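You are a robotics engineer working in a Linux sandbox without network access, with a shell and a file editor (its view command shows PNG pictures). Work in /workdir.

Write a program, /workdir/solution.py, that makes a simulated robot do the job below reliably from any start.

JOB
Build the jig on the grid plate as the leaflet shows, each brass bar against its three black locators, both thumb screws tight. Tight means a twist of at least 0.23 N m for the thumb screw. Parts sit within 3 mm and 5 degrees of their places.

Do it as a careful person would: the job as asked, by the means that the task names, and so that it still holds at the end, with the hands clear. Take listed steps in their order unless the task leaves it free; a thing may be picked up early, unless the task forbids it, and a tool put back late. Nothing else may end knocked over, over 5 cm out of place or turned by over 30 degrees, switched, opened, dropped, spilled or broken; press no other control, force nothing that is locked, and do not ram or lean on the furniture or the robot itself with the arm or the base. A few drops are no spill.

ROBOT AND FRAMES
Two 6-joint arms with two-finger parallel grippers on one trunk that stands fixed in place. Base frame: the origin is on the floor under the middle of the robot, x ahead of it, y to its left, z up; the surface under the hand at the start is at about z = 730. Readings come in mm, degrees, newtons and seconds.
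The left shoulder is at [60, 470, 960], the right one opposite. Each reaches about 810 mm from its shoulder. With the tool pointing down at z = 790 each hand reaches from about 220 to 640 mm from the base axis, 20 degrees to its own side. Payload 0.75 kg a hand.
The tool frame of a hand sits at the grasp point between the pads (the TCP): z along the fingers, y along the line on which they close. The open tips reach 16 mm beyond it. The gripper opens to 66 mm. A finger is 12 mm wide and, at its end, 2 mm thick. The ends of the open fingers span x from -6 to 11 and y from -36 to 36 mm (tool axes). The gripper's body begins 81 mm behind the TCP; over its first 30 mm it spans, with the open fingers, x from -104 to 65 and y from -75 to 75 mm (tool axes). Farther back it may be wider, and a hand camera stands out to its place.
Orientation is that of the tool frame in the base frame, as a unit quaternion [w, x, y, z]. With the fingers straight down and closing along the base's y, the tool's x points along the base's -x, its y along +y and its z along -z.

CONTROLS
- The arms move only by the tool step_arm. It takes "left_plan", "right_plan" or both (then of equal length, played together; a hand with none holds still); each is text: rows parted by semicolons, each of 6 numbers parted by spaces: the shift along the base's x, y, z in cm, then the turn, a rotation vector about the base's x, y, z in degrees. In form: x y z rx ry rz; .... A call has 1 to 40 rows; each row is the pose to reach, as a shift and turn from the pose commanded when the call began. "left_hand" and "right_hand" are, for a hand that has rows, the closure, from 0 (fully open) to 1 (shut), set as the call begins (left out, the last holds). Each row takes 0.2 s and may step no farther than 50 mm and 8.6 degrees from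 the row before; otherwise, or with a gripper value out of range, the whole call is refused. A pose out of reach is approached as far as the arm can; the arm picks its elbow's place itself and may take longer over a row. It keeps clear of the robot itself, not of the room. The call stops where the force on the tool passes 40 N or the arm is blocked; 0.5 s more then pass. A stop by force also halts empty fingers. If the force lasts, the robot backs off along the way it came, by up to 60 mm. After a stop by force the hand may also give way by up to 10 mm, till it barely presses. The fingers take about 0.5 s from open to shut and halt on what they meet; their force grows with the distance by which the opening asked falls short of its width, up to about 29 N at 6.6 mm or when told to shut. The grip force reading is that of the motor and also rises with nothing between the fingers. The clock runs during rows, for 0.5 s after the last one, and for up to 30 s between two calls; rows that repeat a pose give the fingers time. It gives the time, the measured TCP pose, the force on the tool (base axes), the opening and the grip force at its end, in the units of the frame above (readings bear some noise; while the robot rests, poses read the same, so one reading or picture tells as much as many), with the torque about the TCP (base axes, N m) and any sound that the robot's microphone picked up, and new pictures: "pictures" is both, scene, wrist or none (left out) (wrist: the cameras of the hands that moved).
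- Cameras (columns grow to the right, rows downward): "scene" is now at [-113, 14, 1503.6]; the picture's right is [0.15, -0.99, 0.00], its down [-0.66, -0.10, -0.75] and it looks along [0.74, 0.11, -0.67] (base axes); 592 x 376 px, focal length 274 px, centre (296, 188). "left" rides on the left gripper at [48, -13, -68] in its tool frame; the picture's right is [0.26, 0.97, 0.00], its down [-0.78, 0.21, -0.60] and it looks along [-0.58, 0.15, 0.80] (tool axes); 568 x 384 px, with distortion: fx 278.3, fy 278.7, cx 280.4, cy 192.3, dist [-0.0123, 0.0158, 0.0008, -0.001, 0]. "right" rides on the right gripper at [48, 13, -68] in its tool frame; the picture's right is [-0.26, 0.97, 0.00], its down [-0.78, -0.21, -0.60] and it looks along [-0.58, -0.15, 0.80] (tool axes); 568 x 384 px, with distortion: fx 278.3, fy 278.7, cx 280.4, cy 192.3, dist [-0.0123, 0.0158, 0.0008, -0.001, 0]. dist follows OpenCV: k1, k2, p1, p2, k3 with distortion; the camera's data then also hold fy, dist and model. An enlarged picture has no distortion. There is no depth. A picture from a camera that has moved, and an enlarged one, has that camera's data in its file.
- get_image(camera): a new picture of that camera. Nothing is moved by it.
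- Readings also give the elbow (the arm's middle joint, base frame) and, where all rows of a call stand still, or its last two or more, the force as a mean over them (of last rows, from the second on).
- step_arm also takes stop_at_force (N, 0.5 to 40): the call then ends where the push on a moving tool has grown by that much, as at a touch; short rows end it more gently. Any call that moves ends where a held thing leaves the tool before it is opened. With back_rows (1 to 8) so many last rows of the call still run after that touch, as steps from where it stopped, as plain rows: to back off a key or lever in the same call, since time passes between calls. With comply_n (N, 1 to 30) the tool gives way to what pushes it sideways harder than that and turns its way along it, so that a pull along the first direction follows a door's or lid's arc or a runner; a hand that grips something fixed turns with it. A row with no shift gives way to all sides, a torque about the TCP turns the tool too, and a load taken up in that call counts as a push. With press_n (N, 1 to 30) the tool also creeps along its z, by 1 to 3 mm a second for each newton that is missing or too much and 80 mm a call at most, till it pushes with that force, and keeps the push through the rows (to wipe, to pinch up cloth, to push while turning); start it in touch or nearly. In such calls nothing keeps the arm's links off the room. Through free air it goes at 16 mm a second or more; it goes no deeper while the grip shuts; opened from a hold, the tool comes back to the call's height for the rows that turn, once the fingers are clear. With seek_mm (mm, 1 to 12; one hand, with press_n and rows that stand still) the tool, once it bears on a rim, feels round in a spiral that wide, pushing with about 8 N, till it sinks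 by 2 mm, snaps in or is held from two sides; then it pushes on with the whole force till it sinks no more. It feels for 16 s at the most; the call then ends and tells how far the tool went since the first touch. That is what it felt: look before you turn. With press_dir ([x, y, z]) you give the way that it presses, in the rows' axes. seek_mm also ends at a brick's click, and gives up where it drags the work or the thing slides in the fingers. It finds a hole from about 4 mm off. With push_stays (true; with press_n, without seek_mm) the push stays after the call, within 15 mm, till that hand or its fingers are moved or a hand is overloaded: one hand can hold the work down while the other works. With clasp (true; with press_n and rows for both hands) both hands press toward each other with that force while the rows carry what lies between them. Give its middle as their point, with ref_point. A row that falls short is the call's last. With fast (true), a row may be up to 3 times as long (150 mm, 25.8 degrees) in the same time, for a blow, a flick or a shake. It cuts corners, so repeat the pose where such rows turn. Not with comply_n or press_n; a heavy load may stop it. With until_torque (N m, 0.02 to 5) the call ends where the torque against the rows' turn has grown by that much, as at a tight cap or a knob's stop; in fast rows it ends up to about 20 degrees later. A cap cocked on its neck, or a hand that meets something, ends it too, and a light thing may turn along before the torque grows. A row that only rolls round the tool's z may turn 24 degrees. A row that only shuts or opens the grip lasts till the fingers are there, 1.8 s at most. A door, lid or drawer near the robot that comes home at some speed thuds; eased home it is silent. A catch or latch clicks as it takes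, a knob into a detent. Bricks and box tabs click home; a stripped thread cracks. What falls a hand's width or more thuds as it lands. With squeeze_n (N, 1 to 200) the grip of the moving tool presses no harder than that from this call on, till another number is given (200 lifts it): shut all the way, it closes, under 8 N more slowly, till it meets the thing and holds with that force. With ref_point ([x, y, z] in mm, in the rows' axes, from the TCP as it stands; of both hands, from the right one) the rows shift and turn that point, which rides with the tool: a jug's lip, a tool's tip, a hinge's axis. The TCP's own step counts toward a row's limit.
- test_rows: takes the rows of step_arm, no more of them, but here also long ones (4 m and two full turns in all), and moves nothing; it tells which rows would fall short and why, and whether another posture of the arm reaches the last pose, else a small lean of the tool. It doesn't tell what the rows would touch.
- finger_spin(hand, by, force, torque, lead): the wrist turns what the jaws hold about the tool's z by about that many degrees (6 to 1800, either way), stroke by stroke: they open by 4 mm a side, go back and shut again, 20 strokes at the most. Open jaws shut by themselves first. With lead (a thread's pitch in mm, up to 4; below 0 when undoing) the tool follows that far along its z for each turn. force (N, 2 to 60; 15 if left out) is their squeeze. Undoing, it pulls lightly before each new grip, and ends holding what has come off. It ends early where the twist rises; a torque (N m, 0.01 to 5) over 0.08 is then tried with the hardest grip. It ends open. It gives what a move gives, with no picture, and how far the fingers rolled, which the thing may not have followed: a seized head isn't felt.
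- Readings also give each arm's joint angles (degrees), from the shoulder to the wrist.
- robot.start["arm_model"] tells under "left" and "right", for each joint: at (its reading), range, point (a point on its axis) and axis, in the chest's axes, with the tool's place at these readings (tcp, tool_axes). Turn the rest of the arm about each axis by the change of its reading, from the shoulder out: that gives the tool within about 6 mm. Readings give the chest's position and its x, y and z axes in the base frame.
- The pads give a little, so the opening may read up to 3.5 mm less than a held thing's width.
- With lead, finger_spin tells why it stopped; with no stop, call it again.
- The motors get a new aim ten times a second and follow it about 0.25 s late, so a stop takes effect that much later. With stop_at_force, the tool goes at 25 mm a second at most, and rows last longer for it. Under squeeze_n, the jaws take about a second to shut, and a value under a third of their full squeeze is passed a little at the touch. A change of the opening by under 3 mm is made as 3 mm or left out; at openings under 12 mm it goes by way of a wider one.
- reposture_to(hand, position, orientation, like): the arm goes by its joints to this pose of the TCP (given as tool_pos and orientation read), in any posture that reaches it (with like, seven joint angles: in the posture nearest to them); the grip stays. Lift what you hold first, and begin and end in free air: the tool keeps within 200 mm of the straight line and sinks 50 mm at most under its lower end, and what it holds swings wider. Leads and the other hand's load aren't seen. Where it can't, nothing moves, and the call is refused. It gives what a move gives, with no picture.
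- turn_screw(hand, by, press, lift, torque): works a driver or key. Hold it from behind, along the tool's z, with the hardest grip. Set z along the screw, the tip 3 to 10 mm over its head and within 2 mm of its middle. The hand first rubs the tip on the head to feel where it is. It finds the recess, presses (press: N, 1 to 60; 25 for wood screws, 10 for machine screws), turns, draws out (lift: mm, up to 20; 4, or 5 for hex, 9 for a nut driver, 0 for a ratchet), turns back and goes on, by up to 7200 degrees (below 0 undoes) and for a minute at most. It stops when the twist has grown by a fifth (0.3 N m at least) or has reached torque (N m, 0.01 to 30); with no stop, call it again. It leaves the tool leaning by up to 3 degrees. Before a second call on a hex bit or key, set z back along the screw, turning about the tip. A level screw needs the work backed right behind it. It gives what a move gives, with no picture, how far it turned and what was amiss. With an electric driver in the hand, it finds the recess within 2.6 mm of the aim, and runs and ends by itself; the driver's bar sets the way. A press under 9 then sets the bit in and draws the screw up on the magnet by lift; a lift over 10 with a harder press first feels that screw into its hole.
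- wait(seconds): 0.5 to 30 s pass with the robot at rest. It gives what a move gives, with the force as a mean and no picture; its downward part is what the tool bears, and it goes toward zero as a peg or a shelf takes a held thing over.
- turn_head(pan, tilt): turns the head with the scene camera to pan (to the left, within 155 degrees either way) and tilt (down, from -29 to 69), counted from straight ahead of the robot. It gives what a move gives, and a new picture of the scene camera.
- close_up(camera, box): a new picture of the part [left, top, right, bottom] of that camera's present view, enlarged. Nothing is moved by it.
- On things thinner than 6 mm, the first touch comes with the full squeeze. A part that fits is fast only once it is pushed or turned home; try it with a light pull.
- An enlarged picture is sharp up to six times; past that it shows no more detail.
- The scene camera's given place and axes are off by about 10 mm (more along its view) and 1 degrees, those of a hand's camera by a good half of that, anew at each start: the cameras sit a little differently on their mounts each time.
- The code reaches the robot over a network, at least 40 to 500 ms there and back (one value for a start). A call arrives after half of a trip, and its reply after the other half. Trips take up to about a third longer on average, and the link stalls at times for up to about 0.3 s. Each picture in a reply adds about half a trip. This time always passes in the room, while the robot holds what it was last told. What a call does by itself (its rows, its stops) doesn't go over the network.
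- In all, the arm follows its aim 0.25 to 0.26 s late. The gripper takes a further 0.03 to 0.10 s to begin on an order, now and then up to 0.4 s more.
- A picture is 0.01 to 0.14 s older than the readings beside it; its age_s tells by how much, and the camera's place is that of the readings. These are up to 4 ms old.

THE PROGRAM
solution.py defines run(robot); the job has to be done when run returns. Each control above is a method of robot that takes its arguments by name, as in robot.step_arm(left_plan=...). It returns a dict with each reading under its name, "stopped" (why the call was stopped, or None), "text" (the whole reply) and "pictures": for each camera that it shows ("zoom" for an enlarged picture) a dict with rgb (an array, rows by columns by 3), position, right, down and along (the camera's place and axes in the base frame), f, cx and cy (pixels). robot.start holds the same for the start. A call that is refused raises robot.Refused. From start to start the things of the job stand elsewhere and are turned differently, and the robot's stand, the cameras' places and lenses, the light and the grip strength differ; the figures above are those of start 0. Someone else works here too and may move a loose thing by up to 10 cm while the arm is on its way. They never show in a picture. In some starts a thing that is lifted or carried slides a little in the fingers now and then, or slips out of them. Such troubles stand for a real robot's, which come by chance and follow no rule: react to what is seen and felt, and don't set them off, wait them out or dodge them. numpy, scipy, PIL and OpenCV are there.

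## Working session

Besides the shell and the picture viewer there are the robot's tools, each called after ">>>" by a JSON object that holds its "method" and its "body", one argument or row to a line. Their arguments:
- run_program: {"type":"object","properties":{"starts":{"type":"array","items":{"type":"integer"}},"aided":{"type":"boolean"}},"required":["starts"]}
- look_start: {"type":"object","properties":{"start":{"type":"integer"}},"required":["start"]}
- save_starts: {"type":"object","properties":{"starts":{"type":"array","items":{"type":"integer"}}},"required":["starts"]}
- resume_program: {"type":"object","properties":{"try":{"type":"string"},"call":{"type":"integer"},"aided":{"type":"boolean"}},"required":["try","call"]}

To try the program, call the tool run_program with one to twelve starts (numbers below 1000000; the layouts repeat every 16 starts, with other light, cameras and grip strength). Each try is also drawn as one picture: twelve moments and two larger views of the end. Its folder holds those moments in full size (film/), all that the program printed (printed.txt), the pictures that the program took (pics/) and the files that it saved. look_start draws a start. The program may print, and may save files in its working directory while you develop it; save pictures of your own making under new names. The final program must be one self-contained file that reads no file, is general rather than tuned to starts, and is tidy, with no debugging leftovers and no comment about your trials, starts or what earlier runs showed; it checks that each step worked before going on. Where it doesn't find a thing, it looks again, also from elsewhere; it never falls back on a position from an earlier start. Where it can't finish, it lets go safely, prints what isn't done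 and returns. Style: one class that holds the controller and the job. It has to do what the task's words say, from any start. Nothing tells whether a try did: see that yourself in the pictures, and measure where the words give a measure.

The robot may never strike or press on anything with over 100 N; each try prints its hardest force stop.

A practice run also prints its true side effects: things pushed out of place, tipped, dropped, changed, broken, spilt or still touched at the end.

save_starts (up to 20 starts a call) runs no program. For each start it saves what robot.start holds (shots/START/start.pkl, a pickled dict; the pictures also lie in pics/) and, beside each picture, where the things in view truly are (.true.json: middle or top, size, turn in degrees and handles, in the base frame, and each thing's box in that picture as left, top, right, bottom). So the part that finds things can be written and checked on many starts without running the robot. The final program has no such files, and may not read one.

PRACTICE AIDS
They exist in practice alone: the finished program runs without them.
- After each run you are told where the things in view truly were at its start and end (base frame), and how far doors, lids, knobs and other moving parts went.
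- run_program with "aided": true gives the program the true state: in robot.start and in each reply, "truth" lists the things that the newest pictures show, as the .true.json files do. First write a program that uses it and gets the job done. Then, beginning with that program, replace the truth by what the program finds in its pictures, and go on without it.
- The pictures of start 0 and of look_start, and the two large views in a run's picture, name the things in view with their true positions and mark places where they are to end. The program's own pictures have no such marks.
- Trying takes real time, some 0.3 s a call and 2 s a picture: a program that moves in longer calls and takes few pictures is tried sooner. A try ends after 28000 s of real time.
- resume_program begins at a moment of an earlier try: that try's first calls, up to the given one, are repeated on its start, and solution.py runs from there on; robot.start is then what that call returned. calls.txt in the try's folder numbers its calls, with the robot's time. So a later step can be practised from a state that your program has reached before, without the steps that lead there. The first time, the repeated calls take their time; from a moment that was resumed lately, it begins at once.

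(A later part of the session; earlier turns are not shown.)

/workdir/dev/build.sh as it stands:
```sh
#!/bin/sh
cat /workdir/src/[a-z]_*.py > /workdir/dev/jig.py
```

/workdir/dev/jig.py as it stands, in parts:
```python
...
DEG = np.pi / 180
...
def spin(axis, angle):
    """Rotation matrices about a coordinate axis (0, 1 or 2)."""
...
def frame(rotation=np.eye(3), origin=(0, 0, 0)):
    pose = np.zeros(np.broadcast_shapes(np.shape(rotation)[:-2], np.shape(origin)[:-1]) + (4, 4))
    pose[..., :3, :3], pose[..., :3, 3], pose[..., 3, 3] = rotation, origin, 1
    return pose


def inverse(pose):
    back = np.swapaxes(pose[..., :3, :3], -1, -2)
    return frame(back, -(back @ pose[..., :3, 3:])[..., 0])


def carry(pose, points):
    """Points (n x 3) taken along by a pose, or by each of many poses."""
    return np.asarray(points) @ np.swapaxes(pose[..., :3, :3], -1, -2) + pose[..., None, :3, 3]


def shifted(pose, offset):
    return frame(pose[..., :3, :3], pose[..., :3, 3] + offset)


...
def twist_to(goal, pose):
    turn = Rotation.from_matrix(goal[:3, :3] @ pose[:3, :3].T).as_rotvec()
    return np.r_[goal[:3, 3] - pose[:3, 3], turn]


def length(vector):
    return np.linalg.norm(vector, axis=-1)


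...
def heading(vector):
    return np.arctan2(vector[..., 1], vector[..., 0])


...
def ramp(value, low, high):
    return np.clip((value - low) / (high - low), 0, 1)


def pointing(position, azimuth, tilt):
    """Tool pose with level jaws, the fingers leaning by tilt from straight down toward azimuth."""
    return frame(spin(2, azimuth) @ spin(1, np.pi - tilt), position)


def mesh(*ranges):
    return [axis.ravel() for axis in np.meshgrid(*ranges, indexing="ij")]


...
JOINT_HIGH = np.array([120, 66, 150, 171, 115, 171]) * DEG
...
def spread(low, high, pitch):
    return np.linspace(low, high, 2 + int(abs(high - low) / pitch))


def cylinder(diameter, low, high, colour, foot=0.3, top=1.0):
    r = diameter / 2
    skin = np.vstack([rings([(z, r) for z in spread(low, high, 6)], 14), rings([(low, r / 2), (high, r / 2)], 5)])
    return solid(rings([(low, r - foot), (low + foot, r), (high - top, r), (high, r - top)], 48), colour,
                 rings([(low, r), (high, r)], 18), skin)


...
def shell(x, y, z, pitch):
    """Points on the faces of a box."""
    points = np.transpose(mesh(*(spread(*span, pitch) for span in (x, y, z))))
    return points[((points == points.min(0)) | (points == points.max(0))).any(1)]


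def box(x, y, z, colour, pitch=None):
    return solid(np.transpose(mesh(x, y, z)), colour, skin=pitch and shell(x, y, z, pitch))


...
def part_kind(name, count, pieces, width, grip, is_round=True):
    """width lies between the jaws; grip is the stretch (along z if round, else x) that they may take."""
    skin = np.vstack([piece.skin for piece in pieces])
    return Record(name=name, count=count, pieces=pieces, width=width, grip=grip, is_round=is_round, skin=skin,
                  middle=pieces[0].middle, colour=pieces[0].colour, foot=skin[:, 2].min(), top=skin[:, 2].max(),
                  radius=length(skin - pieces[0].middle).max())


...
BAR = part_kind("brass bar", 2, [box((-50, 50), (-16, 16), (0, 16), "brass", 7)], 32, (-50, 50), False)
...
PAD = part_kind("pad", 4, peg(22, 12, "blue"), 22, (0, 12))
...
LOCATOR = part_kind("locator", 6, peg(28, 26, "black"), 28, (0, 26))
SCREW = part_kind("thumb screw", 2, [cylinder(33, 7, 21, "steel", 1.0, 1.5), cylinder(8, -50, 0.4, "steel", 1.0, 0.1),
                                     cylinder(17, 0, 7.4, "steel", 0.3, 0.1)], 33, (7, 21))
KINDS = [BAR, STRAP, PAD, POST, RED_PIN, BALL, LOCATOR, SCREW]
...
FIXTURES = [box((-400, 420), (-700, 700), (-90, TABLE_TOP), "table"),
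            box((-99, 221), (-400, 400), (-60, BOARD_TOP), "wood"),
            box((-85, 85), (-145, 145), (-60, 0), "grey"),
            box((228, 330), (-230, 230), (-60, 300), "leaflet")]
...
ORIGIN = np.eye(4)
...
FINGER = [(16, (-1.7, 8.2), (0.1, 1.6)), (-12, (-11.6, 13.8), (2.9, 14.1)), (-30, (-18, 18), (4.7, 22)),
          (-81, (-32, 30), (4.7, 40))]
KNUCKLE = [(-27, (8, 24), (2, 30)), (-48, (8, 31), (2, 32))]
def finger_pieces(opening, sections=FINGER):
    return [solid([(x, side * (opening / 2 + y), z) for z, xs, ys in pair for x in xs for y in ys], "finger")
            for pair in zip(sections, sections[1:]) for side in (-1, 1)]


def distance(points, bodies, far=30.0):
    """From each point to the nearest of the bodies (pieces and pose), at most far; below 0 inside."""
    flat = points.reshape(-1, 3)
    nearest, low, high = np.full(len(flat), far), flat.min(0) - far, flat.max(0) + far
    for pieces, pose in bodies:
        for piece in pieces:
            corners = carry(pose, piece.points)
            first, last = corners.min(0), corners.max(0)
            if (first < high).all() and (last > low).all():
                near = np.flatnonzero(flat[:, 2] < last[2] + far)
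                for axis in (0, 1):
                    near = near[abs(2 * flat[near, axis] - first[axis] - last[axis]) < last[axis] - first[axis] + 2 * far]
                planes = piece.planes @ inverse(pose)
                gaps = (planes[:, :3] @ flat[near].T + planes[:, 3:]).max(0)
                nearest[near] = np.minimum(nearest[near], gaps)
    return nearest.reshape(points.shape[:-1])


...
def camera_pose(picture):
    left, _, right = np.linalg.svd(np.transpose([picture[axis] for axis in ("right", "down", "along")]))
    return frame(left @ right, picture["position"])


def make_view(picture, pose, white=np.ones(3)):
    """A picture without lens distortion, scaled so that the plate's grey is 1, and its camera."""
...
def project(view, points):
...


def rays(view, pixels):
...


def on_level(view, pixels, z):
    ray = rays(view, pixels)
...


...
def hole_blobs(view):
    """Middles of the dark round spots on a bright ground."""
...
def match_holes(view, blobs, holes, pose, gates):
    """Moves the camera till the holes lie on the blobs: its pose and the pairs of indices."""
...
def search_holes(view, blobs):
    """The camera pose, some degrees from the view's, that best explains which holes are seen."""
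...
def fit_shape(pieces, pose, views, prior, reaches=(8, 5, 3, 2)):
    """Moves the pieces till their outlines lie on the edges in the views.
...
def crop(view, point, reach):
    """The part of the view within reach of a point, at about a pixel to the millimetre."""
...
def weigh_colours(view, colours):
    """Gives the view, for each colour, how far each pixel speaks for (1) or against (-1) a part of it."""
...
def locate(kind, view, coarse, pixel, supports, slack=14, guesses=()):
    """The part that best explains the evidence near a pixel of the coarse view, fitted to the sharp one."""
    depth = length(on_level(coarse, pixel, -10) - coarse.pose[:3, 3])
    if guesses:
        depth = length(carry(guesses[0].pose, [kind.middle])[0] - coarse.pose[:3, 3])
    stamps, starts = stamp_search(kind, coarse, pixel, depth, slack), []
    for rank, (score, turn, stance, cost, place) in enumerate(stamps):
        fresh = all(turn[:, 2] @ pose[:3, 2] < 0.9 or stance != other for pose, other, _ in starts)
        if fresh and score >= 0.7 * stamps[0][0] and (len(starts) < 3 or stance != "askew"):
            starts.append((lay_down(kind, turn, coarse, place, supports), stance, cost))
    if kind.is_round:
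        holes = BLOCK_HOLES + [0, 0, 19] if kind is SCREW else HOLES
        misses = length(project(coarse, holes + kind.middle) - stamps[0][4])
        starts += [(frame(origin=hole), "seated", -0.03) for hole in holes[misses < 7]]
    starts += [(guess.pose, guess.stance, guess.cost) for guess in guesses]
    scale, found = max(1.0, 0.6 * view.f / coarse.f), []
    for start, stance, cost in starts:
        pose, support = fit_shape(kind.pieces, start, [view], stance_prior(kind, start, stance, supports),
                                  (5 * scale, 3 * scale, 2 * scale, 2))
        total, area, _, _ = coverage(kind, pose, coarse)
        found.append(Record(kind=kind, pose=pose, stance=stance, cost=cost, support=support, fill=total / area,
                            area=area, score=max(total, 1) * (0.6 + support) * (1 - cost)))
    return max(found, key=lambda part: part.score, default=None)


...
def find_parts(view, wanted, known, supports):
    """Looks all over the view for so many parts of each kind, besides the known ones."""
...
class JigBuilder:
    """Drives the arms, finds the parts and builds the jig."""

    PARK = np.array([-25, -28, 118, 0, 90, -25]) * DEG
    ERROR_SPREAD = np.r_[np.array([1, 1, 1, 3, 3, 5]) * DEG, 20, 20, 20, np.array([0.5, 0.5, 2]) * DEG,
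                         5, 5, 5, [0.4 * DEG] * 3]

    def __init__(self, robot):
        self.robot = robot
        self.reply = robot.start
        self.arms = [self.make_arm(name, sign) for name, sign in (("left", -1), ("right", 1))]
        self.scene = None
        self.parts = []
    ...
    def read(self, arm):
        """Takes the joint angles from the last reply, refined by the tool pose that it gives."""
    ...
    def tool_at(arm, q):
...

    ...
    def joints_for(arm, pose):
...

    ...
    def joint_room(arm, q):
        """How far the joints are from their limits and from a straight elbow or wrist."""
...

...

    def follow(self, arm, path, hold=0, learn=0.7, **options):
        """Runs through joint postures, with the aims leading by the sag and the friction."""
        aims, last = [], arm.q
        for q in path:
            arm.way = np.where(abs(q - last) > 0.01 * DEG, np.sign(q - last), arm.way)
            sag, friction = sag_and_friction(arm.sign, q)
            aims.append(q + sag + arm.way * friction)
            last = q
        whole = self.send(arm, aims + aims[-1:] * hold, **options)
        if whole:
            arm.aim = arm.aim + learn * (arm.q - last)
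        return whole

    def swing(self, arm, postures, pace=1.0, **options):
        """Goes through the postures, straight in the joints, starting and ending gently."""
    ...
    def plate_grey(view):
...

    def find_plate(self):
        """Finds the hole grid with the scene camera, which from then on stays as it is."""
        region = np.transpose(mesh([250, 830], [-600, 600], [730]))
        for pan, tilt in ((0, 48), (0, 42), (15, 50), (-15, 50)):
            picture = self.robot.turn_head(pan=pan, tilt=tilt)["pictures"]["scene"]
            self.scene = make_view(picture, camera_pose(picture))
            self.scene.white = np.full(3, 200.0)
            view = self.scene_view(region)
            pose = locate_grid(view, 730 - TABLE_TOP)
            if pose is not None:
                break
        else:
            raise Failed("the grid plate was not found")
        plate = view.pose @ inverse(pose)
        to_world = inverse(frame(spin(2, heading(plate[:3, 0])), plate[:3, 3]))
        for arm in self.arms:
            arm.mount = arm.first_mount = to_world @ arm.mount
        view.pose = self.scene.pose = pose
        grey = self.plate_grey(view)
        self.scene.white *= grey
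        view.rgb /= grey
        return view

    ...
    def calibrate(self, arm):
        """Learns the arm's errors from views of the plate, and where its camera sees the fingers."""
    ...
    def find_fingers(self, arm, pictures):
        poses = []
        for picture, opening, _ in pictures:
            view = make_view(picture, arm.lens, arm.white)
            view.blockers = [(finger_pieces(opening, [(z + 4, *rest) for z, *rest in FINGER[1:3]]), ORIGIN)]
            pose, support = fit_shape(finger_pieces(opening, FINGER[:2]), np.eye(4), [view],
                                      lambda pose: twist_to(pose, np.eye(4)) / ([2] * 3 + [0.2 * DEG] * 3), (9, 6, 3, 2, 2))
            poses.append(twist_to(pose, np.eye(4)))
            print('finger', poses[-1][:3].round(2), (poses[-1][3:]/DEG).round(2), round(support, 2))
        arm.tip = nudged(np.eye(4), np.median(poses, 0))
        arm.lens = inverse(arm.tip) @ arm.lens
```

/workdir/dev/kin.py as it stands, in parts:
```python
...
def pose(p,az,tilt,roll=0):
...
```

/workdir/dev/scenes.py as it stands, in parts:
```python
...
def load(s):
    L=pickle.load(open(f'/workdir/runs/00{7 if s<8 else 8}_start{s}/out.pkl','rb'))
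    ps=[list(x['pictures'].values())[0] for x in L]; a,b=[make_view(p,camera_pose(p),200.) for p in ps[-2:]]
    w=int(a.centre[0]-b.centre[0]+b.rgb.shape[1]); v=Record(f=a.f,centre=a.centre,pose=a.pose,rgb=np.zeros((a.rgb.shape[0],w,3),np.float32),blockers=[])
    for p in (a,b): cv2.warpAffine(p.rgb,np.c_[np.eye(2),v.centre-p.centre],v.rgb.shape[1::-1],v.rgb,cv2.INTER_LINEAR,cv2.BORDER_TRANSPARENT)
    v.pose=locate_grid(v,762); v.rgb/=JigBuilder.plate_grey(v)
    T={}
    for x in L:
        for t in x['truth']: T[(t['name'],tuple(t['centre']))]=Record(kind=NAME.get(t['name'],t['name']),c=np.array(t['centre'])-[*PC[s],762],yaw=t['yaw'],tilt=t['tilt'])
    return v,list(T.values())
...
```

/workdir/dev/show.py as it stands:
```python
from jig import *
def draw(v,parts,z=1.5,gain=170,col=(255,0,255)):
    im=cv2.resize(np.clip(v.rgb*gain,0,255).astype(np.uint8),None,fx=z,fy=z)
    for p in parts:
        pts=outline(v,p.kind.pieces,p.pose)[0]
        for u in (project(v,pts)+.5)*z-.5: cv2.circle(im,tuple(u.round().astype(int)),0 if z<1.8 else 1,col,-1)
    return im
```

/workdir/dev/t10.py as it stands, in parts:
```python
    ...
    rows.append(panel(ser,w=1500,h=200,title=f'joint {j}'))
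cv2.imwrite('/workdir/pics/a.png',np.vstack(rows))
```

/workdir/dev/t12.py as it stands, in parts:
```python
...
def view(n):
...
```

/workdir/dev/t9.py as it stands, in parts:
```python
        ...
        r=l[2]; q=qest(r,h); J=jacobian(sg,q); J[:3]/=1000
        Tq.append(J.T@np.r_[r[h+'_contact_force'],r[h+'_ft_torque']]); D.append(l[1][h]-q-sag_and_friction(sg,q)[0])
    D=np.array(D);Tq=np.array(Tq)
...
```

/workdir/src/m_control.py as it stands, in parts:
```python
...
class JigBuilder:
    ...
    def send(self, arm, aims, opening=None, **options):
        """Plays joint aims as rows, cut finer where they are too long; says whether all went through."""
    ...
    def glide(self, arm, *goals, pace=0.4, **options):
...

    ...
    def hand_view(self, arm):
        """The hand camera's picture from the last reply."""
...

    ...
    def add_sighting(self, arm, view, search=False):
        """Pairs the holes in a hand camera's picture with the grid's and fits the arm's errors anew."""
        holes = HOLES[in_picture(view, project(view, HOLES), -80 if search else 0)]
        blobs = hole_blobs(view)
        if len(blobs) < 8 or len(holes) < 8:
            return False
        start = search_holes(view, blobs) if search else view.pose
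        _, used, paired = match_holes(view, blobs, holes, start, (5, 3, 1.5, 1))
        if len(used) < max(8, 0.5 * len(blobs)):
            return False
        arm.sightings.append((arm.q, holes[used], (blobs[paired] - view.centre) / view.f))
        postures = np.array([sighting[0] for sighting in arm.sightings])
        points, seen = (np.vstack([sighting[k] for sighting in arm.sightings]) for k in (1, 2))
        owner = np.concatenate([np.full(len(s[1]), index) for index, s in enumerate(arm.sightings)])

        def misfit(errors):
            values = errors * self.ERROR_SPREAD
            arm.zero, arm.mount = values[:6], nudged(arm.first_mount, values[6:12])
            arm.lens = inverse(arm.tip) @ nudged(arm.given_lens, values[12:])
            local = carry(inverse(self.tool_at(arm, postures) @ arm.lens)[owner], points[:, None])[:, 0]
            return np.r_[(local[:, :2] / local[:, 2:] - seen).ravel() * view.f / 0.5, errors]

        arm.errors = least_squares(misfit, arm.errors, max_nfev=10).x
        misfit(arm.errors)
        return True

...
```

```bash
cd /workdir; python3 - <<'E'
import re
p='src/b_shapes.py'; s=open(p).read()
s=s.replace('''SCREW = part_kind("thumb screw", 2, [cylinder(33, 7, 21, "steel", 1.0, 1.5), cylinder(8, -50, 0.4, "steel", 1.0, 0.1),
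                                     cylinder(17, 0, 7.4, "steel", 0.3, 0.1)], 33, (7, 21))''','''SCREW = part_kind("thumb screw", 2, [cylinder(30.2, 6, 20, "steel", 0.7, 1.5), cylinder(7.5, -46, 0.4, "steel", 0.8, 0.1),
                                     cylinder(16, 0, 6.4, "steel", 0.3, 0.1)], 30, (6, 20))''')
s=s.replace('''def distance(points, bodies''','''HAND_BODY = np.vstack([shell((-22, 22), (-75, 75), (-105, -81), 16), shell((-32, 32), (-40, 40), (-200, -81), 24),
                       shell((-104, -40), (-24, 24), (-145, -101), 16),
                       carry(frame(spin(1, -36 * DEG), (54, 0, -77)), shell((-12, 12), (-28, 28), (-13, 11), 10))])


def finger_points(opening):
    """Points on the faces of both fingers."""
    points = []
    for sections, pitch in ((FINGER[:2], 5), (FINGER[1:], 12), (KNUCKLE, 12)):
        table = np.array([(z, *xs, *ys) for z, xs, ys in sections])[::-1]
        for z in spread(table[0, 0], table[-1, 0], pitch):
            x0, x1, y0, y1 = (np.interp(z, table[:, 0], column) for column in table.T[1:])
            points.append(np.transpose(mesh([x0, (x0 + x1) / 2, x1], [y0 + opening / 2, y1 + opening / 2], [z])))
    return np.vstack([np.vstack(points), np.vstack(points) * [1, -1, 1]])


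def distance(points, bodies''')
s=s.replace('''for pair in zip(sections, sections[1:]) for side in (-1, 1)]


HAND_BODY''','''for pair in zip(sections, sections[1:]) for side in (-1, 1)]


HAND_BODY''')
open(p,'w').write(s)
p='src/d_finder.py'; s=open(p).read()
s=s.replace("BLOCK_HOLES + [0, 0, 19]","BLOCK_HOLES + [0, 0, 15]")
open(p,'w').write(s)
p='src/m_control.py'; s=open(p).read()
s=s.replace("""            print('finger', poses[-1][:3].round(2), (poses[-1][3:]/DEG).round(2), round(support, 2))\n""","")
s=s.replace("def follow(self, arm, path, hold=0, learn=0.7, **options):","def follow(self, arm, path, hold=0, learn=True, **options):")
s=s.replace("""        if whole:
            arm.aim = arm.aim + learn * (arm.q - last)""","""        if whole and learn:
            arm.aim = arm.aim + self.LEARNING * (arm.q - last)""")
s=s.replace("""    ERROR_SPREAD =""","""    LEARNING = np.array([0.5, 0.5, 0.5, 0.3, 0.3, 0.3])
    ERROR_SPREAD =""")
s=s.replace("""        grey = self.plate_grey(view)
        self.scene.white *= grey""","""        self.deck = ([box((-400, 170), (-700, 700), (0, 835), "robot")], to_world)
        grey = self.plate_grey(view)
        self.scene.white *= grey""")
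open(p,'w').write(s)
E
cat > src/e_grips.py <<'E'

# ---------------------------------------------------------------- holds

PINCH = np.array([3, 0, 9.0])


def spins(kind):
    """The turns about its own z that leave a part looking the same."""
    return frame(spin(2, np.arange(0, 360, 10 if kind.is_round else 180) * DEG))


def grips(kind, tilts):
    """Poses of the tool in the part's frame, by the lean of the fingers from its z, and their costs."""
    if kind.is_round:
        tilt, place = mesh(tilts, np.arange(kind.grip[1] + 1, kind.grip[0] + 1, -max(2, kind.grip[1] / 9)))
        poses = pointing(np.outer(place, Z), 0, tilt) @ frame(origin=-PINCH)
        face = np.outer(np.arange(kind.grip[0] + 0.25, kind.grip[1] - 1, 0.5), Z)
        enough, cost = 26, 0.0
    else:
        tilt, place, height = mesh(tilts, np.arange(-20, 21, 4), kind.top - np.array([0, 2, 4, 6]))
        poses = pointing(np.outer(place, X) + np.outer(height, Z), 0, tilt) @ frame(origin=-PINCH)
        face = np.transpose(mesh(np.arange(-30, 31), [0], np.arange(0.5, kind.top)))
        enough, cost = 130, (place / (9 if kind is BAR else 20)) ** 2
    x, _, z = np.moveaxis(carry(inverse(poses), face), -1, 0)
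    on_pad = (z < 16) & (z > -4) & (abs(x - 3) < 5 + 0.2 * (16 - z))
    share = np.minimum(on_pad.sum(1) / enough, 1)
    usable = share > 0.4
    return poses[usable], (cost + 6 * (1 - share) ** 2)[usable]
E
cat > src/n_plan.py <<'E'

    # ------------------------------------------------------------ planning

    def obstacles(self, *but):
        """Everything that the hand must keep clear of."""
        return [(FIXTURES, ORIGIN), self.deck] + [(part.kind.pieces, part.pose) for part in self.parts
                                                  if not any(part is other for other in but)]

    def reach_cost(self, arm, tools, above=35):
        """How awkward these tool poses and the ones above them are; infinite where out of reach."""
        room = np.minimum(*(self.joint_room(arm, self.joints_for(arm, shifted(tools, [0, 0, dz]))) for dz in (0, above)))
        return np.where(room > 3 * DEG, (ramp(room, 20 * DEG, 0) * 1.6) ** 2, np.inf)

    def rate_grips(self, arm, kind, pose, holds, obstacles):
        """For each hold on a part in this pose: its cost, the best tool pose for it and the opening."""
        tools = pose @ spins(kind) @ holds[:, None]
        cost, opening = self.reach_cost(arm, tools), np.zeros(tools.shape[:2])
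        free = np.isfinite(cost)
        if free.any():
            gap = distance(carry(tools[free], HAND_BODY), obstacles, 16.0).min(1)
            cost[free] += np.where(gap > 3, 4 * ramp(gap, 16, 0) ** 2, np.inf)
            free = np.isfinite(cost)
        if free.any():
            plays = np.array([18, 12, 7])
            gaps = [distance(carry(tools[free], finger_points(kind.width + play)), obstacles, 5.0).min(1)
                    for play in (*plays, 0)]
            gaps = np.minimum(gaps[:-1], gaps[-1])
            costs = np.where(gaps > 0.3, 3 * ramp(gaps, 5, 0) ** 2, np.inf) + np.array([[0], [0.3], [1.5]])
            cost[free] += costs.min(0)
            opening[free] = kind.width + plays[costs.argmin(0)]
        best = np.arange(len(holds)), cost.argmin(1)
        return cost[best], tools[best], opening[best]

    def plan_move(self, part, goal, tilts, arms=None, start=None):
        """The best way to take the part from where it is to the goal in one hold, or None."""
        kind, obstacles, plans = part.kind, self.obstacles(part), []
        for arm in arms or self.arms:
            holds, cost = grips(kind, tilts)
            cost = cost + 2.0 * (holds[:, 2, 0] > 0)
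            taking, tools, openings = self.rate_grips(arm, kind, part.pose if start is None else start, holds, obstacles)
            able = np.flatnonzero(np.isfinite(taking))
            if len(able):
                total = (cost + taking)[able] + self.rate_grips(arm, kind, goal, holds[able], obstacles)[0]
                best = able[total.argmin()]
                plans.append(Record(arm=arm, cost=total.min(), tool=tools[best], opening=openings[best], goal=goal))
        return min((plan for plan in plans if np.isfinite(plan.cost)), key=lambda plan: plan.cost, default=None)

    def travel(self, arm, goal, **options):
        """Goes to a posture by the lowest way that keeps the hand and its load clear."""
        for other in self.arms:
            if other is not arm and abs(other.q - self.PARK).max() > 8 * DEG:
                self.travel(other, self.PARK)
        points = np.vstack([HAND_BODY, finger_points(arm.opening)]
                           + ([carry(arm.held.in_hand, arm.held.kind.skin)] if arm.held else []))
        obstacles, ways = self.obstacles(arm.held), []
        for rise in (0, 4, 8, 13, 20):
            for tuck in (0, 12):
                lift = np.array([0, -rise - tuck, 1.5 * tuck, 0, 0, 0]) * DEG
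                way = [np.minimum(q + lift, JOINT_HIGH) for q in (arm.q, goal)] * bool(rise) + [goal]
                postures = np.vstack([np.linspace(a, b, 14) for a, b in zip([arm.q] + way, way)])
                tools = self.tool_at(arm, postures)
                gaps = distance(carry(tools, points), obstacles).min(1)
                ends = np.minimum(*(gaps[k] + 0.15 * length(tools[:, :3, 3] - tools[k, :3, 3]) for k in (0, -1)))
                ways.append((min((gaps - np.minimum(ends - 3, 22)).min(), 0), -len(ways), way))
                if ways[-1][0] == 0:
                    return self.swing(arm, way, **options)
        return self.swing(arm, max(ways)[2], 0.6, **options)
E
cat > dev/h.py <<'E'
"""dev harness"""
from jig import *
from show import draw
import pickle, time, sys
np.set_printoptions(precision=2,suppress=True,linewidth=200)
KN={k.name:k for k in KINDS}
class Pk(pickle.Pickler):
    def persistent_id(s,o):
        if o is FIXTURES: return 'FIX'
        for k in KINDS:
            if o is k: return k.name
            if o is k.pieces: return 'p:'+k.name
class Up(pickle.Unpickler):
    def persistent_load(s,i): return FIXTURES if i=='FIX' else KN[i[2:]].pieces if i[:2]=='p:' else KN[i]
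def dump(o,p):
    with open(p,'wb') as f: Pk(f).dump(o)
def undump(p): return Up(open(p,'rb')).load()
def save(b,p='state.pkl'): dump({k:v for k,v in vars(b).items() if k!='robot'},p)
def load(robot,p,cls=None):
    cls=cls or JigBuilder; b=cls.__new__(cls); vars(b).update(undump(p if p[0]=='/' else '/workdir/runs/'+p)); b.robot=robot; return b
def put(name,im): cv2.imwrite(name,im[...,::-1])
def tilt(pose): return np.arccos(pose[2,2].clip(-1,1))/DEG
def ps(p): return '%s %s t%.0f y%.0f %s f%.2f s%.2f'%(p.kind.name,p.pose[:3,3].round(1),tilt(p.pose),heading(p.pose[:3,2 if p.kind.is_round else 0])/DEG,p.stance,p.fill,p.support)
E
cat > solution.py <<'E'
import sys; sys.path.insert(0,'/workdir/dev')
from h import *
def run(robot):
    b=JigBuilder(robot); L,R=b.arms
    for a in b.arms: b.swing(a,[b.PARK])
    v=b.find_plate(); b.view=v
    for a in b.arms:
        b.calibrate(a); b.swing(a,[b.PARK])
        print(a.name,len(a.sightings),a.errors,twist_to(a.tip,ORIGIN))
    save(b)
E
dev/build.sh; cd dev; python3 -c "
from jig import *
print(len(HAND_BODY),len(finger_points(30)))
for k in KINDS: print(k.name,len(grips(k,np.arange(20,61,5)*DEG)[0]))"
```

```text
398 204
brass bar 396
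strap 396
pad 51
heel post 78
red pin 78
datum ball 60
locator 78
thumb screw 60
```

>>> {"method": "run_program", "body": {
  "starts": [5,0,3,10],
  "aided": true
}}

```text
start 5: the program ran to its end; ended at 124 s after 42 calls; force stops 0; side effects: none; picture: runs/015_start5/film.png
truly, at the start (base frame, mm): rest pad middle [459.0, 170.0, 756.0], turned -90.0 degrees; rest pad middle [384.0, 54.0, 742.0], turned 177.0 degrees; locator middle [521.0, 170.0, 763.0], turned -90.0 degrees; locator middle [489.0, 230.0, 763.0], turned 127.0 degrees; locator middle [521.0, 290.0, 763.0], turned -90.0 degrees; heel post middle [394.0, 284.0, 750.0], turned 91.0 degrees; brass bar middle [624.0, 190.0, 750.0], turned -90.0 degrees; strap clamp middle [656.0, 299.0, 748.0], turned -108.0 degrees; rest pad middle [388.0, -373.0, 742.0], turned -60.0 degrees; rest pad middle [479.0, -428.0, 742.0], turned -86.0 degrees; locator middle [521.0, -210.0, 763.0], turned -90.0 degrees; locator middle [403.0, -249.0, 749.0], turned -106.0 degrees; locator middle [521.0, -330.0, 763.0], turned -90.0 degrees; heel post middle [375.0, -184.0, 750.0], turned 169.0 degrees; brass bar middle [624.0, -230.0, 750.0], turned -90.0 degrees; strap clamp middle [681.0, -320.0, 748.0], turned 31.0 degrees
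truly, at the end (base frame, mm): rest pad middle [459.0, 170.0, 756.0], turned -90.0 degrees; rest pad middle [384.0, 54.0, 742.0], turned 177.0 degrees; locator middle [521.0, 170.0, 763.0], turned -90.0 degrees; locator middle [489.0, 230.0, 763.0], turned 127.0 degrees; locator middle [521.0, 290.0, 763.0], turned -90.0 degrees; heel post middle [394.0, 284.0, 750.0], turned 91.0 degrees; brass bar middle [624.0, 190.0, 750.0], turned -90.0 degrees; strap clamp middle [656.0, 299.0, 748.0], turned -108.0 degrees; rest pad middle [388.0, -373.0, 742.0], turned -60.0 degrees; rest pad middle [479.0, -428.0, 742.0], turned -86.0 degrees; locator middle [521.0, -210.0, 763.0], turned -90.0 degrees; locator middle [403.0, -249.0, 749.0], turned -106.0 degrees; locator middle [521.0, -330.0, 763.0], turned -90.0 degrees; heel post middle [375.0, -184.0, 750.0], turned 169.0 degrees; brass bar middle [624.0, -230.0, 750.0], turned -90.0 degrees; strap clamp middle [681.0, -320.0, 748.0], turned 31.0 degrees
left 7 [ 0.11  0.07  0.03  0.14  0.4   1.73  1.66 -0.7  -0.1  -0.12 -0.01 -0.22  0.76 -1.12 -1.98 -0.69  0.4  -0.08] [ 0.    0.25  1.39 -0.    0.    0.  ]
right 6 [-0.08  0.58 -0.09 -0.28 -0.17 -0.04  0.76 -0.71 -0.1  -0.06 -1.13 -0.17 -0.11  0.34  0.15 -0.33 -0.89 -0.03] [ 0.48 -0.45  1.62 -0.   -0.    0.  ]

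start 0: the program ran to its end; ended at 127 s after 43 calls; force stops 0; side effects: none; picture: runs/015_start0/film.png
truly, at the start (base frame, mm): rest pad middle [455.0, -23.0, 742.0], turned -11.0 degrees; rest pad middle [454.0, 86.0, 742.0], turned -10.0 degrees; locator middle [571.0, 170.0, 763.0], turned -90.0 degrees; locator middle [571.0, 230.0, 763.0], turned -90.0 degrees; locator middle [571.0, 290.0, 763.0], turned -90.0 degrees; heel post middle [464.0, 392.0, 750.0], turned -38.0 degrees; brass bar middle [674.0, 190.0, 750.0], turned -90.0 degrees; strap clamp middle [689.0, 250.0, 748.0], turned 22.0 degrees; rest pad middle [503.0, -426.0, 742.0], turned -165.0 degrees; rest pad middle [471.0, -193.0, 754.0], turned -78.0 degrees; locator middle [571.0, -210.0, 763.0], turned -90.0 degrees; locator middle [571.0, -270.0, 763.0], turned -90.0 degrees; locator middle [462.0, -346.0, 749.0], turned -46.0 degrees; heel post middle [440.0, -413.0, 750.0], turned -176.0 degrees; brass bar middle [674.0, -230.0, 750.0], turned -90.0 degrees; strap clamp middle [651.0, -354.0, 748.0], turned 140.0 degrees
truly, at the end (base frame, mm): rest pad middle [455.0, -23.0, 742.0], turned -11.0 degrees; rest pad middle [454.0, 86.0, 742.0], turned -10.0 degrees; locator middle [571.0, 170.0, 763.0], turned -90.0 degrees; locator middle [571.0, 230.0, 763.0], turned -90.0 degrees; locator middle [571.0, 290.0, 763.0], turned -90.0 degrees; heel post middle [464.0, 392.0, 750.0], turned -38.0 degrees; brass bar middle [674.0, 190.0, 750.0], turned -90.0 degrees; strap clamp middle [689.0, 250.0, 748.0], turned 22.0 degrees; rest pad middle [503.0, -426.0, 742.0], turned -165.0 degrees; rest pad middle [471.0, -193.0, 754.0], turned -78.0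 degrees; locator middle [571.0, -210.0, 763.0], turned -90.0 degrees; locator middle [571.0, -270.0, 763.0], turned -90.0 degrees; locator middle [462.0, -346.0, 749.0], turned -46.0 degrees; heel post middle [440.0, -413.0, 750.0], turned -176.0 degrees; brass bar middle [674.0, -230.0, 750.0], turned -90.0 degrees; strap clamp middle [651.0, -354.0, 748.0], turned 140.0 degrees
left 6 [ 0.11  0.39  0.04 -0.69  0.05  0.01  0.29 -0.62  0.08  0.1  -0.37 -0.21  0.94 -0.82 -0.49  0.05 -0.04  0.04] [ 0.64 -0.09  1.52 -0.   -0.    0.  ]
right 6 [-0.24  0.25  0.05  1.37 -0.63  0.39 -0.   -0.72 -0.25  1.2  -1.09 -0.48 -0.76  1.11  0.78 -1.65 -0.6  -0.06] [-0.42 -0.67  0.3   0.    0.   -0.  ]

start 3: the program ran to its end; ended at 119 s after 39 calls; force stops 0; side effects: none; picture: runs/015_start3/film.png
truly, at the start (base frame, mm): rest pad middle [360.0, 44.0, 742.0], turned -10.0 degrees; rest pad middle [395.0, 197.0, 742.0], turned 92.0 degrees; locator middle [521.0, 170.0, 763.0], turned -90.0 degrees; locator middle [403.0, 253.0, 749.0], turned 9.0 degrees; locator middle [488.0, 311.0, 761.0], turned 167.0 degrees; heel post middle [400.0, 144.0, 750.0], turned -30.0 degrees; brass bar middle [624.0, 190.0, 750.0], turned -90.0 degrees; strap clamp middle [633.0, 300.0, 748.0], turned -129.0 degrees; rest pad middle [428.0, -359.0, 754.0], turned -71.0 degrees; rest pad middle [408.0, -82.0, 742.0], turned 80.0 degrees; locator middle [375.0, -223.0, 744.0], turned -99.0 degrees; locator middle [521.0, -270.0, 763.0], turned -90.0 degrees; locator middle [521.0, -330.0, 763.0], turned -90.0 degrees; heel post middle [388.0, -385.0, 750.0], turned 30.0 degrees; brass bar middle [624.0, -230.0, 750.0], turned -90.0 degrees; strap clamp middle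 [677.0, -304.0, 748.0], turned 66.0 degrees
truly, at the end (base frame, mm): rest pad middle [360.0, 44.0, 742.0], turned -10.0 degrees; rest pad middle [395.0, 197.0, 742.0], turned 92.0 degrees; locator middle [521.0, 170.0, 763.0], turned -90.0 degrees; locator middle [403.0, 253.0, 749.0], turned 9.0 degrees; locator middle [488.0, 311.0, 761.0], turned 167.0 degrees; heel post middle [400.0, 144.0, 750.0], turned -30.0 degrees; brass bar middle [624.0, 190.0, 750.0], turned -90.0 degrees; strap clamp middle [633.0, 300.0, 748.0], turned -129.0 degrees; rest pad middle [428.0, -359.0, 754.0], turned -71.0 degrees; rest pad middle [408.0, -82.0, 742.0], turned 80.0 degrees; locator middle [375.0, -223.0, 744.0], turned -99.0 degrees; locator middle [521.0, -270.0, 763.0], turned -90.0 degrees; locator middle [521.0, -330.0, 763.0], turned -90.0 degrees; heel post middle [388.0, -385.0, 750.0], turned 30.0 degrees; brass bar middle [624.0, -230.0, 750.0], turned -90.0 degrees; strap clamp middle [677.0, -304.0, 748.0], turned 66.0 degrees
left 7 [-0.36  1.13 -0.53  1.41 -0.73 -1.53 -0.62  0.45  0.31 -0.75 -1.42  0.72  0.47  0.09 -0.23  1.02 -0.4   0.11] [ 0.09  1.22  0.09 -0.   -0.    0.  ]
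right 6 [-0.06 -0.17  0.48  0.46  0.3   1.2   0.38  0.35  0.25  0.53 -0.34 -0.11  0.62  0.1   1.27 -0.65 -1.73  0.1 ] [ 0.23 -0.75  1.04 -0.    0.    0.  ]

start 10: the program crashed; ended at 61 s after 23 calls; force stops 0; side effects: none; picture: runs/015_start10/film.png
truly, at the start (base frame, mm): rest pad middle [428.0, 151.0, 742.0], turned 139.0 degrees; rest pad middle [437.0, 336.0, 742.0], turned -170.0 degrees; locator middle [571.0, 120.0, 763.0], turned -90.0 degrees; locator middle [571.0, 180.0, 763.0], turned -90.0 degrees; locator middle [571.0, 240.0, 763.0], turned -90.0 degrees; heel post middle [461.0, 233.0, 750.0], turned -120.0 degrees; brass bar middle [674.0, 140.0, 750.0], turned -90.0 degrees; strap clamp middle [710.0, 313.0, 748.0], turned -17.0 degrees; rest pad middle [440.0, -422.0, 742.0], turned -100.0 degrees; rest pad middle [438.0, -313.0, 742.0], turned 32.0 degrees; locator middle [571.0, -260.0, 763.0], turned -90.0 degrees; locator middle [571.0, -320.0, 763.0], turned -90.0 degrees; locator middle [538.0, -374.0, 761.0], turned 180.0 degrees; heel post middle [411.0, -370.0, 750.0], turned -105.0 degrees; brass bar middle [674.0, -280.0, 750.0], turned -90.0 degrees; strap clamp middle [726.0, -375.0, 748.0], turned 90.0 degrees
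truly, at the end (base frame, mm): rest pad middle [428.0, 151.0, 742.0], turned 139.0 degrees; rest pad middle [437.0, 336.0, 742.0], turned -170.0 degrees; locator middle [571.0, 120.0, 763.0], turned -90.0 degrees; locator middle [571.0, 180.0, 763.0], turned -90.0 degrees; locator middle [571.0, 240.0, 763.0], turned -90.0 degrees; heel post middle [461.0, 233.0, 750.0], turned -120.0 degrees; brass bar middle [674.0, 140.0, 750.0], turned -90.0 degrees; rest pad middle [440.0, -422.0, 742.0], turned -100.0 degrees; rest pad middle [438.0, -313.0, 742.0], turned 32.0 degrees; locator middle [571.0, -260.0, 763.0], turned -90.0 degrees; locator middle [571.0, -320.0, 763.0], turned -90.0 degrees; locator middle [538.0, -374.0, 761.0], turned 180.0 degrees; heel post middle [411.0, -370.0, 750.0], turned -105.0 degrees; brass bar middle [674.0, -280.0, 750.0], turned -90.0 degrees; strap clamp middle [726.0, -375.0, 748.0], turned 90.0 degrees; datum ball middle [455.0, 176.0, 743.0], turned -136.0 degrees
Traceback (most recent call last):
  File "solution.py", line 8, in run
    b.calibrate(a); b.swing(a,[b.PARK])
    ~~~~~~~~~~~^^^
  File "/workdir/dev/jig.py", line 977, in calibrate
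    raise Failed("the %s hand's camera does not find the plate" % arm.name)
jig.Failed: the left hand's camera does not find the plate
```

```bash
cd /workdir; cat > dev/mont.py <<'E'
import sys,glob,cv2,numpy as np
# mont.py dir pattern cols scale [first] [count] [flip]
d,pat,cols,sc=sys.argv[1],sys.argv[2],int(sys.argv[3]),float(sys.argv[4])
F=sorted(glob.glob(f'/workdir/runs/{d}/{pat}'))
if len(sys.argv)>5: F=F[int(sys.argv[5]):][:int(sys.argv[6])]
ims=[]
for f in F:
    im=cv2.imread(f)
    if 'left' in f or 'right' in f: im=im[::-1,::-1]
    im=cv2.resize(im,(int(568*sc),int(384*sc)),interpolation=cv2.INTER_AREA); cv2.putText(im,f.split('/')[-1][:-4],(3,14),0,.45,(0,255,255),1); ims.append(im)
while len(ims)%cols: ims.append(ims[0]*0)
cv2.imwrite('/workdir/pics/a.png',np.vstack([np.hstack(ims[i:i+cols]) for i in range(0,len(ims),cols)]))
E
python3 dev/mont.py 015_start10 'pics/*left.png' 4 0.6; cat runs/015_start10/calls.txt | tail -14
```

```text
10 15.8 s step_arm
11 18.5 s step_arm
12 22.9 s step_arm
13 28.1 s step_arm
14 31.9 s step_arm
15 34.9 s step_arm
16 37.7 s step_arm
17 40.6 s step_arm
18 44.6 s step_arm
19 47.7 s step_arm
20 50.7 s step_arm
21 53.8 s step_arm
22 57.4 s step_arm
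23 60.8 s step_arm
```

View /workdir/pics/a.png

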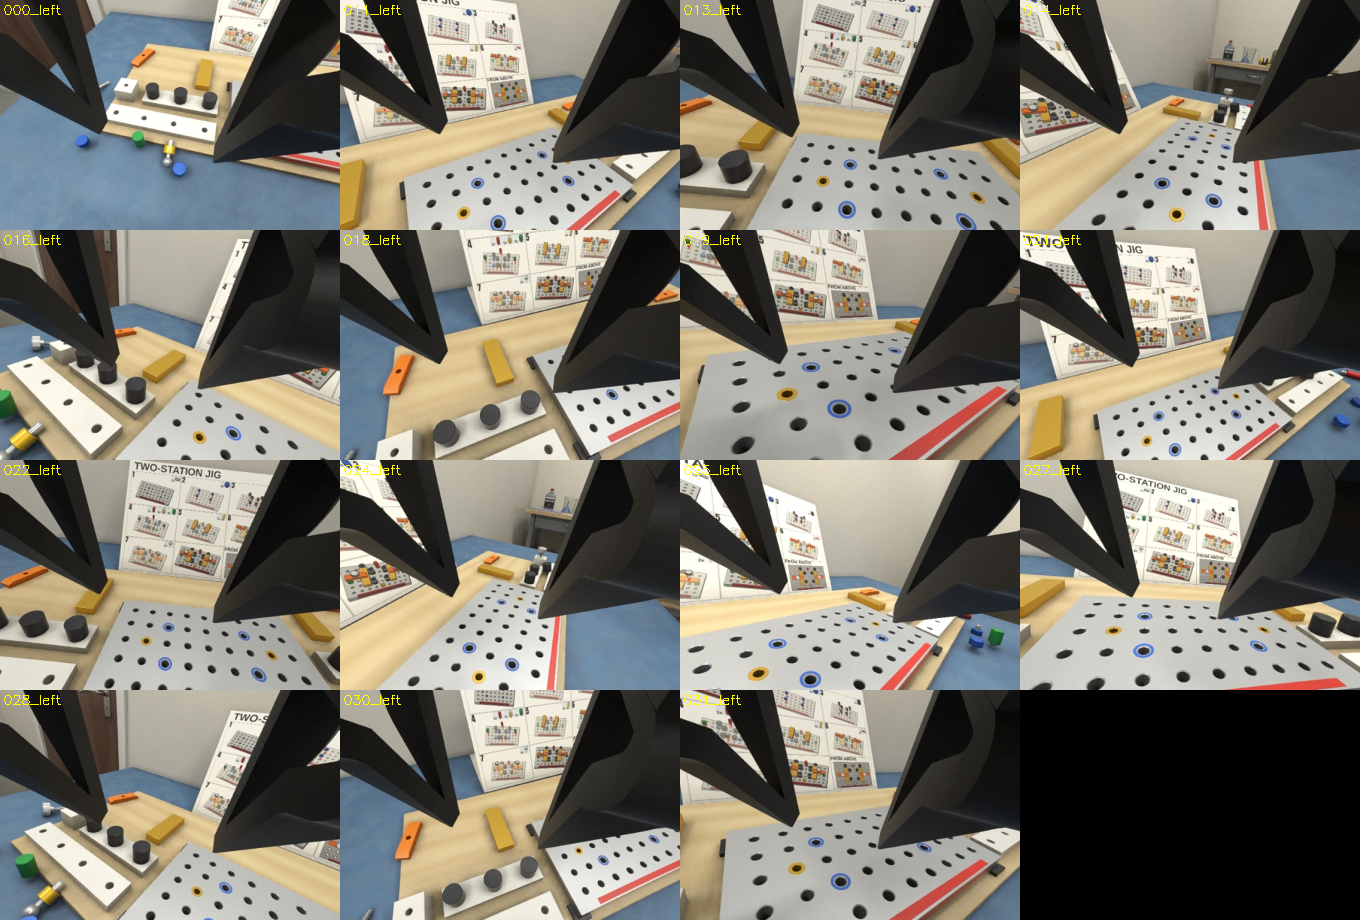

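```bash
cd /workdir/dev; cat > t14.py <<'E'
from h import *
import glob,json
def pic(f):
    p=json.load(open(f[:-4]+'.json')); p['rgb']=cv2.imread(f)[...,::-1]; return p
if __name__=='__main__':
  for f in sorted(glob.glob('../runs/015_start10/pics/0[1-9]*left.png')):
    p=pic(f); v=make_view(p,shifted(camera_pose(p),[-570,70,-762]),200.)
    B=hole_blobs(v); r=rays(v,B); S=on_level(v,B,0); keep=(r[:,2]<-.1)&(abs(S[:,0])<170)&(abs(S[:,1])<260)
    o=[]
    for b in (B,B[keep]):
        T,u,_=match_holes(v,b,HOLES,search_holes(v,b),(5,3,1.5,1)); t=twist_to(T,v.pose); o+=[len(b),len(u),t[:3].round(),(t[3:]/DEG).round()]
    print(f[-12:],*o)
E
python3 t14.py
```

```text
011_left.png 85 0 [0. 0. 0.] [0. 0. 0.] 40 35 [-7. -8.  3.] [-1. -1. -1.]
013_left.png 72 33 [ -4. -10.   2.] [-0. -1. -1.] 38 33 [ -4. -10.   2.] [-0. -1. -1.]
014_left.png 43 35 [-10.  -3.   3.] [-1. -2.  0.] 36 35 [-10.  -3.   3.] [-1. -2.  0.]
016_left.png 26 16 [ 0. -9.  3.] [-0. -0. -1.] 15 14 [ 0. -9.  3.] [-0. -0. -1.]
018_left.png 54 0 [0. 0. 0.] [0. 0. 0.] 20 12 [-7. -9.  1.] [-1. -2. -1.]
019_left.png 63 28 [-6. -9.  3.] [-0. -1. -0.] 34 28 [-6. -9.  3.] [-0. -1. -0.]
021_left.png 89 39 [-7. -8.  3.] [-1. -1. -1.] 44 37 [-7. -8.  3.] [-1. -1. -1.]
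022_left.png 76 0 [0. 0. 0.] [0. 0. 0.] 36 36 [ -4. -11.   3.] [-0. -1. -1.]
024_left.png 50 36 [-11.  -4.   3.] [-1. -2. -0.] 38 36 [-11.  -4.   3.] [-1. -2. -0.]
025_left.png 67 38 [-7. -6.  4.] [-0. -2.  0.] 42 38 [-7. -6.  4.] [-0. -2.  0.]
027_left.png 78 38 [ -6. -10.   4.] [-0. -1. -1.] 41 38 [ -6. -10.   4.] [-0. -1. -1.]
028_left.png 42 19 [ 0. -9.  4.] [-0. -0. -1.] 19 17 [ 0. -9.  4.] [-0. -0. -1.]
030_left.png 63 0 [0. 0. 0.] [0. 0. 0.] 28 20 [-6. -9.  1.] [-1. -1. -1.]
031_left.png 72 33 [-7. -8.  3.] [-1. -1. -1.] 36 33 [-7. -8.  3.] [-1. -1. -1.]
```

```bash
cd /workdir; python3 - <<'E'
p='src/m_control.py'; s=open(p).read()
s=s.replace("""        blobs = hole_blobs(view)
        if len(blobs) < 8 or len(holes) < 8:""","""        blobs = hole_blobs(view)
        blobs = blobs[(rays(view, blobs)[:, 2] < -0.1) & (abs(on_level(view, blobs, 0)[:, :2]) < [170, 260]).all(1)]
        if len(blobs) < 8 or len(holes) < 8:""")
s=s.replace("""        if len(used) < max(8, 0.5 * len(blobs)):""","""        if len(used) < max(8, 0.55 * len(blobs)):""")
open(p,'w').write(s)
E
cat > src/o_actions.py <<'E'

    # ------------------------------------------------------------ handling

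    def settle(self, arm, goal, within, point=PINCH, tries=4):
        """Corrects till a point that rides with the tool is over its place; says whether it got there."""
        for left in range(tries, -1, -1):
            miss = carry(self.tool(arm), [point])[0] - carry(goal, [point])[0]
            if length(miss * [1, 1, 0.5]) < within:
                return True
            if left:
                self.follow(arm, [self.joints_for(arm, goal)], hold=2)
        return False

    def set_jaws(self, arm, opening, rows=5, **options):
        return self.send(arm, [arm.aim] * rows, opening, **options)

    def snap(self, arm):
        """A new picture of the hand's camera, with the arm at rest."""
        self.send(arm, [arm.aim], pictures="wrist")
        return self.hand_view(arm)

    def look_at(self, arm, part, view):
        """Finds the part anew in a hand camera's view."""
        supports = self.obstacles(part)
        view.blockers = view.blockers + supports
        middle = carry(part.pose, [part.kind.middle])[0]
        coarse = weigh_colours(crop(view, middle, part.kind.radius + 45), {piece.colour for piece in part.kind.pieces})
        return locate(part.kind, view, coarse, project(coarse, middle).round(), supports, 20, [part])

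    def look_in_hand(self, arm, view):
        """Fits the held part to the view; returns how well it is borne out."""
        part, tool = arm.held, self.tool(arm)
        along = 2 if part.kind.is_round else 0
        expected = part.in_hand

        def prior(pose):
            local = inverse(tool) @ pose
            middle = carry(local, [part.kind.middle])[0]
            drift = twist_to(local, expected) / ([5] * 3 + [10 * DEG] * 3)
            return np.r_[middle[1] / 0.7, local[1, along] / (2 * DEG), drift]

        pose, support = fit_shape(part.kind.pieces, tool @ expected, [view], prior, (14, 9, 6, 4, 3, 2))
        part.in_hand = inverse(tool) @ pose
        return support
E
dev/build.sh
cat > solution.py <<'E'
import sys; sys.path.insert(0,'/workdir/dev')
from h import *
def pick(b,part,goal,tilts=np.arange(20,61,5)*DEG,tag='p',**kw):
    t=time.process_time(); plan=b.plan_move(part,goal,tilts); a=plan.arm
    print('plan',a.name,plan.cost.round(2),tilt(plan.tool),plan.opening,round(time.process_time()-t,2))
    b.travel(a,b.joints_for(a,shifted(plan.tool,[0,0,40])),hold=2,opening=plan.opening+14,pictures='wrist')
    v=b.hand_view(a); new=b.look_at(a,part,v); print(ps(part),'->',ps(new)); put(tag+'_look.png',draw(v,[new]))
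    vars(part).update(vars(new)); plan=b.plan_move(part,goal,tilts,[a])
    b.glide(a,shifted(plan.tool,[0,0,22]),opening=plan.opening,hold=2); b.settle(a,shifted(plan.tool,[0,0,22]),1.5)
    b.glide(a,plan.tool,hold=2,pace=.25); print('at',twist_to(b.tool(a),plan.tool)[:3]); b.settle(a,plan.tool,1.2,tries=2); print('at',twist_to(b.tool(a),plan.tool)[:3])
    b.set_jaws(a,0,**kw); print('closed',a.opening,b.reply[a.name+'_gripper_force'],twist_to(b.tool(a),plan.tool)[:3])
    a.held=part; part.in_hand=inverse(b.tool(a))@part.pose; e=part.in_hand
    b.glide(a,shifted(plan.tool,[0,0,40]),hold=2,pictures='wrist'); v=b.hand_view(a); s=b.look_in_hand(a,v); t=twist_to(part.in_hand,e)
    print('lifted',a.opening,'support',round(s,2),t[:3],t[3:]/DEG); part.pose=b.tool(a)@part.in_hand; put(tag+'_hand.png',draw(v,[part]))
    return a
def run(robot):
    b=load(robot,'015_start5/state.pkl'); L,R=b.arms
    v=b.view; v.blockers=[(FIXTURES,ORIGIN)]
    b.parts=find_parts(v,[(k,k.count) for k in KINDS],[],v.blockers)
    for p in b.parts: print(ps(p))
    put('found.png',draw(v,b.parts))
    part=min((p for p in b.parts if p.kind is PAD),key=lambda p:length(p.pose[:3,3]-[-136,74,-20]))
    goal=frame(origin=(-30,60,0)); a=pick(b,part,goal)
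    c,tools,op=b.rate_grips(a,PAD,goal,inverse(part.in_hand)[None],b.obstacles(part)); T=tools[0]; print('place',c,op,tilt(T))
    b.travel(a,b.joints_for(a,shifted(T,[0,0,30])),hold=2,pictures='wrist')
    v=b.hand_view(a); p0=v.pose; print('sighting',b.add_sighting(a,v)); v=b.hand_view(a); print(twist_to(v.pose,p0)); e=part.in_hand; print(b.look_in_hand(a,v),twist_to(part.in_hand,e))
    c,tools,op=b.rate_grips(a,PAD,goal,inverse(part.in_hand)[None],b.obstacles(part)); T=tools[0]
    tip=carry(part.in_hand,[[0,0,-12]])[0]; at=lambda:(carry(b.tool(a),[tip])[0]-goal[:3,3])
    b.T=T; save(b)
    for k,(dx,dy) in enumerate([(0,0),(1,0),(0,1),(-1.5,0),(0,-1.5),(2,0),(0,2),(-2.5,0),(0,-2.5),(3,0),(0,3.5)]):
        H=shifted(T,[dx,dy,15]); b.glide(a,H,hold=2); b.settle(a,H,.6,tip); s=at()
        b.glide(a,shifted(T,[dx,dy,5]),hold=2,pace=.2,learn=False,pictures='wrist'); v=b.hand_view(a); keep=part.in_hand; sup=b.look_in_hand(a,v); t=twist_to(part.in_hand,keep)
        print((dx,dy),'from',s,'to',at(),'slip',t[:3],(t[3:]/DEG).round(1),round(sup,2),np.array(b.reply[a.name+'_contact_force'])); part.pose=b.tool(a)@part.in_hand; put('i%02d.png'%k,draw(v,[part])); part.in_hand=keep
    b.glide(a,shifted(T,[0,0,25]),hold=2); save(b)
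E
```

```text
(no output)
```

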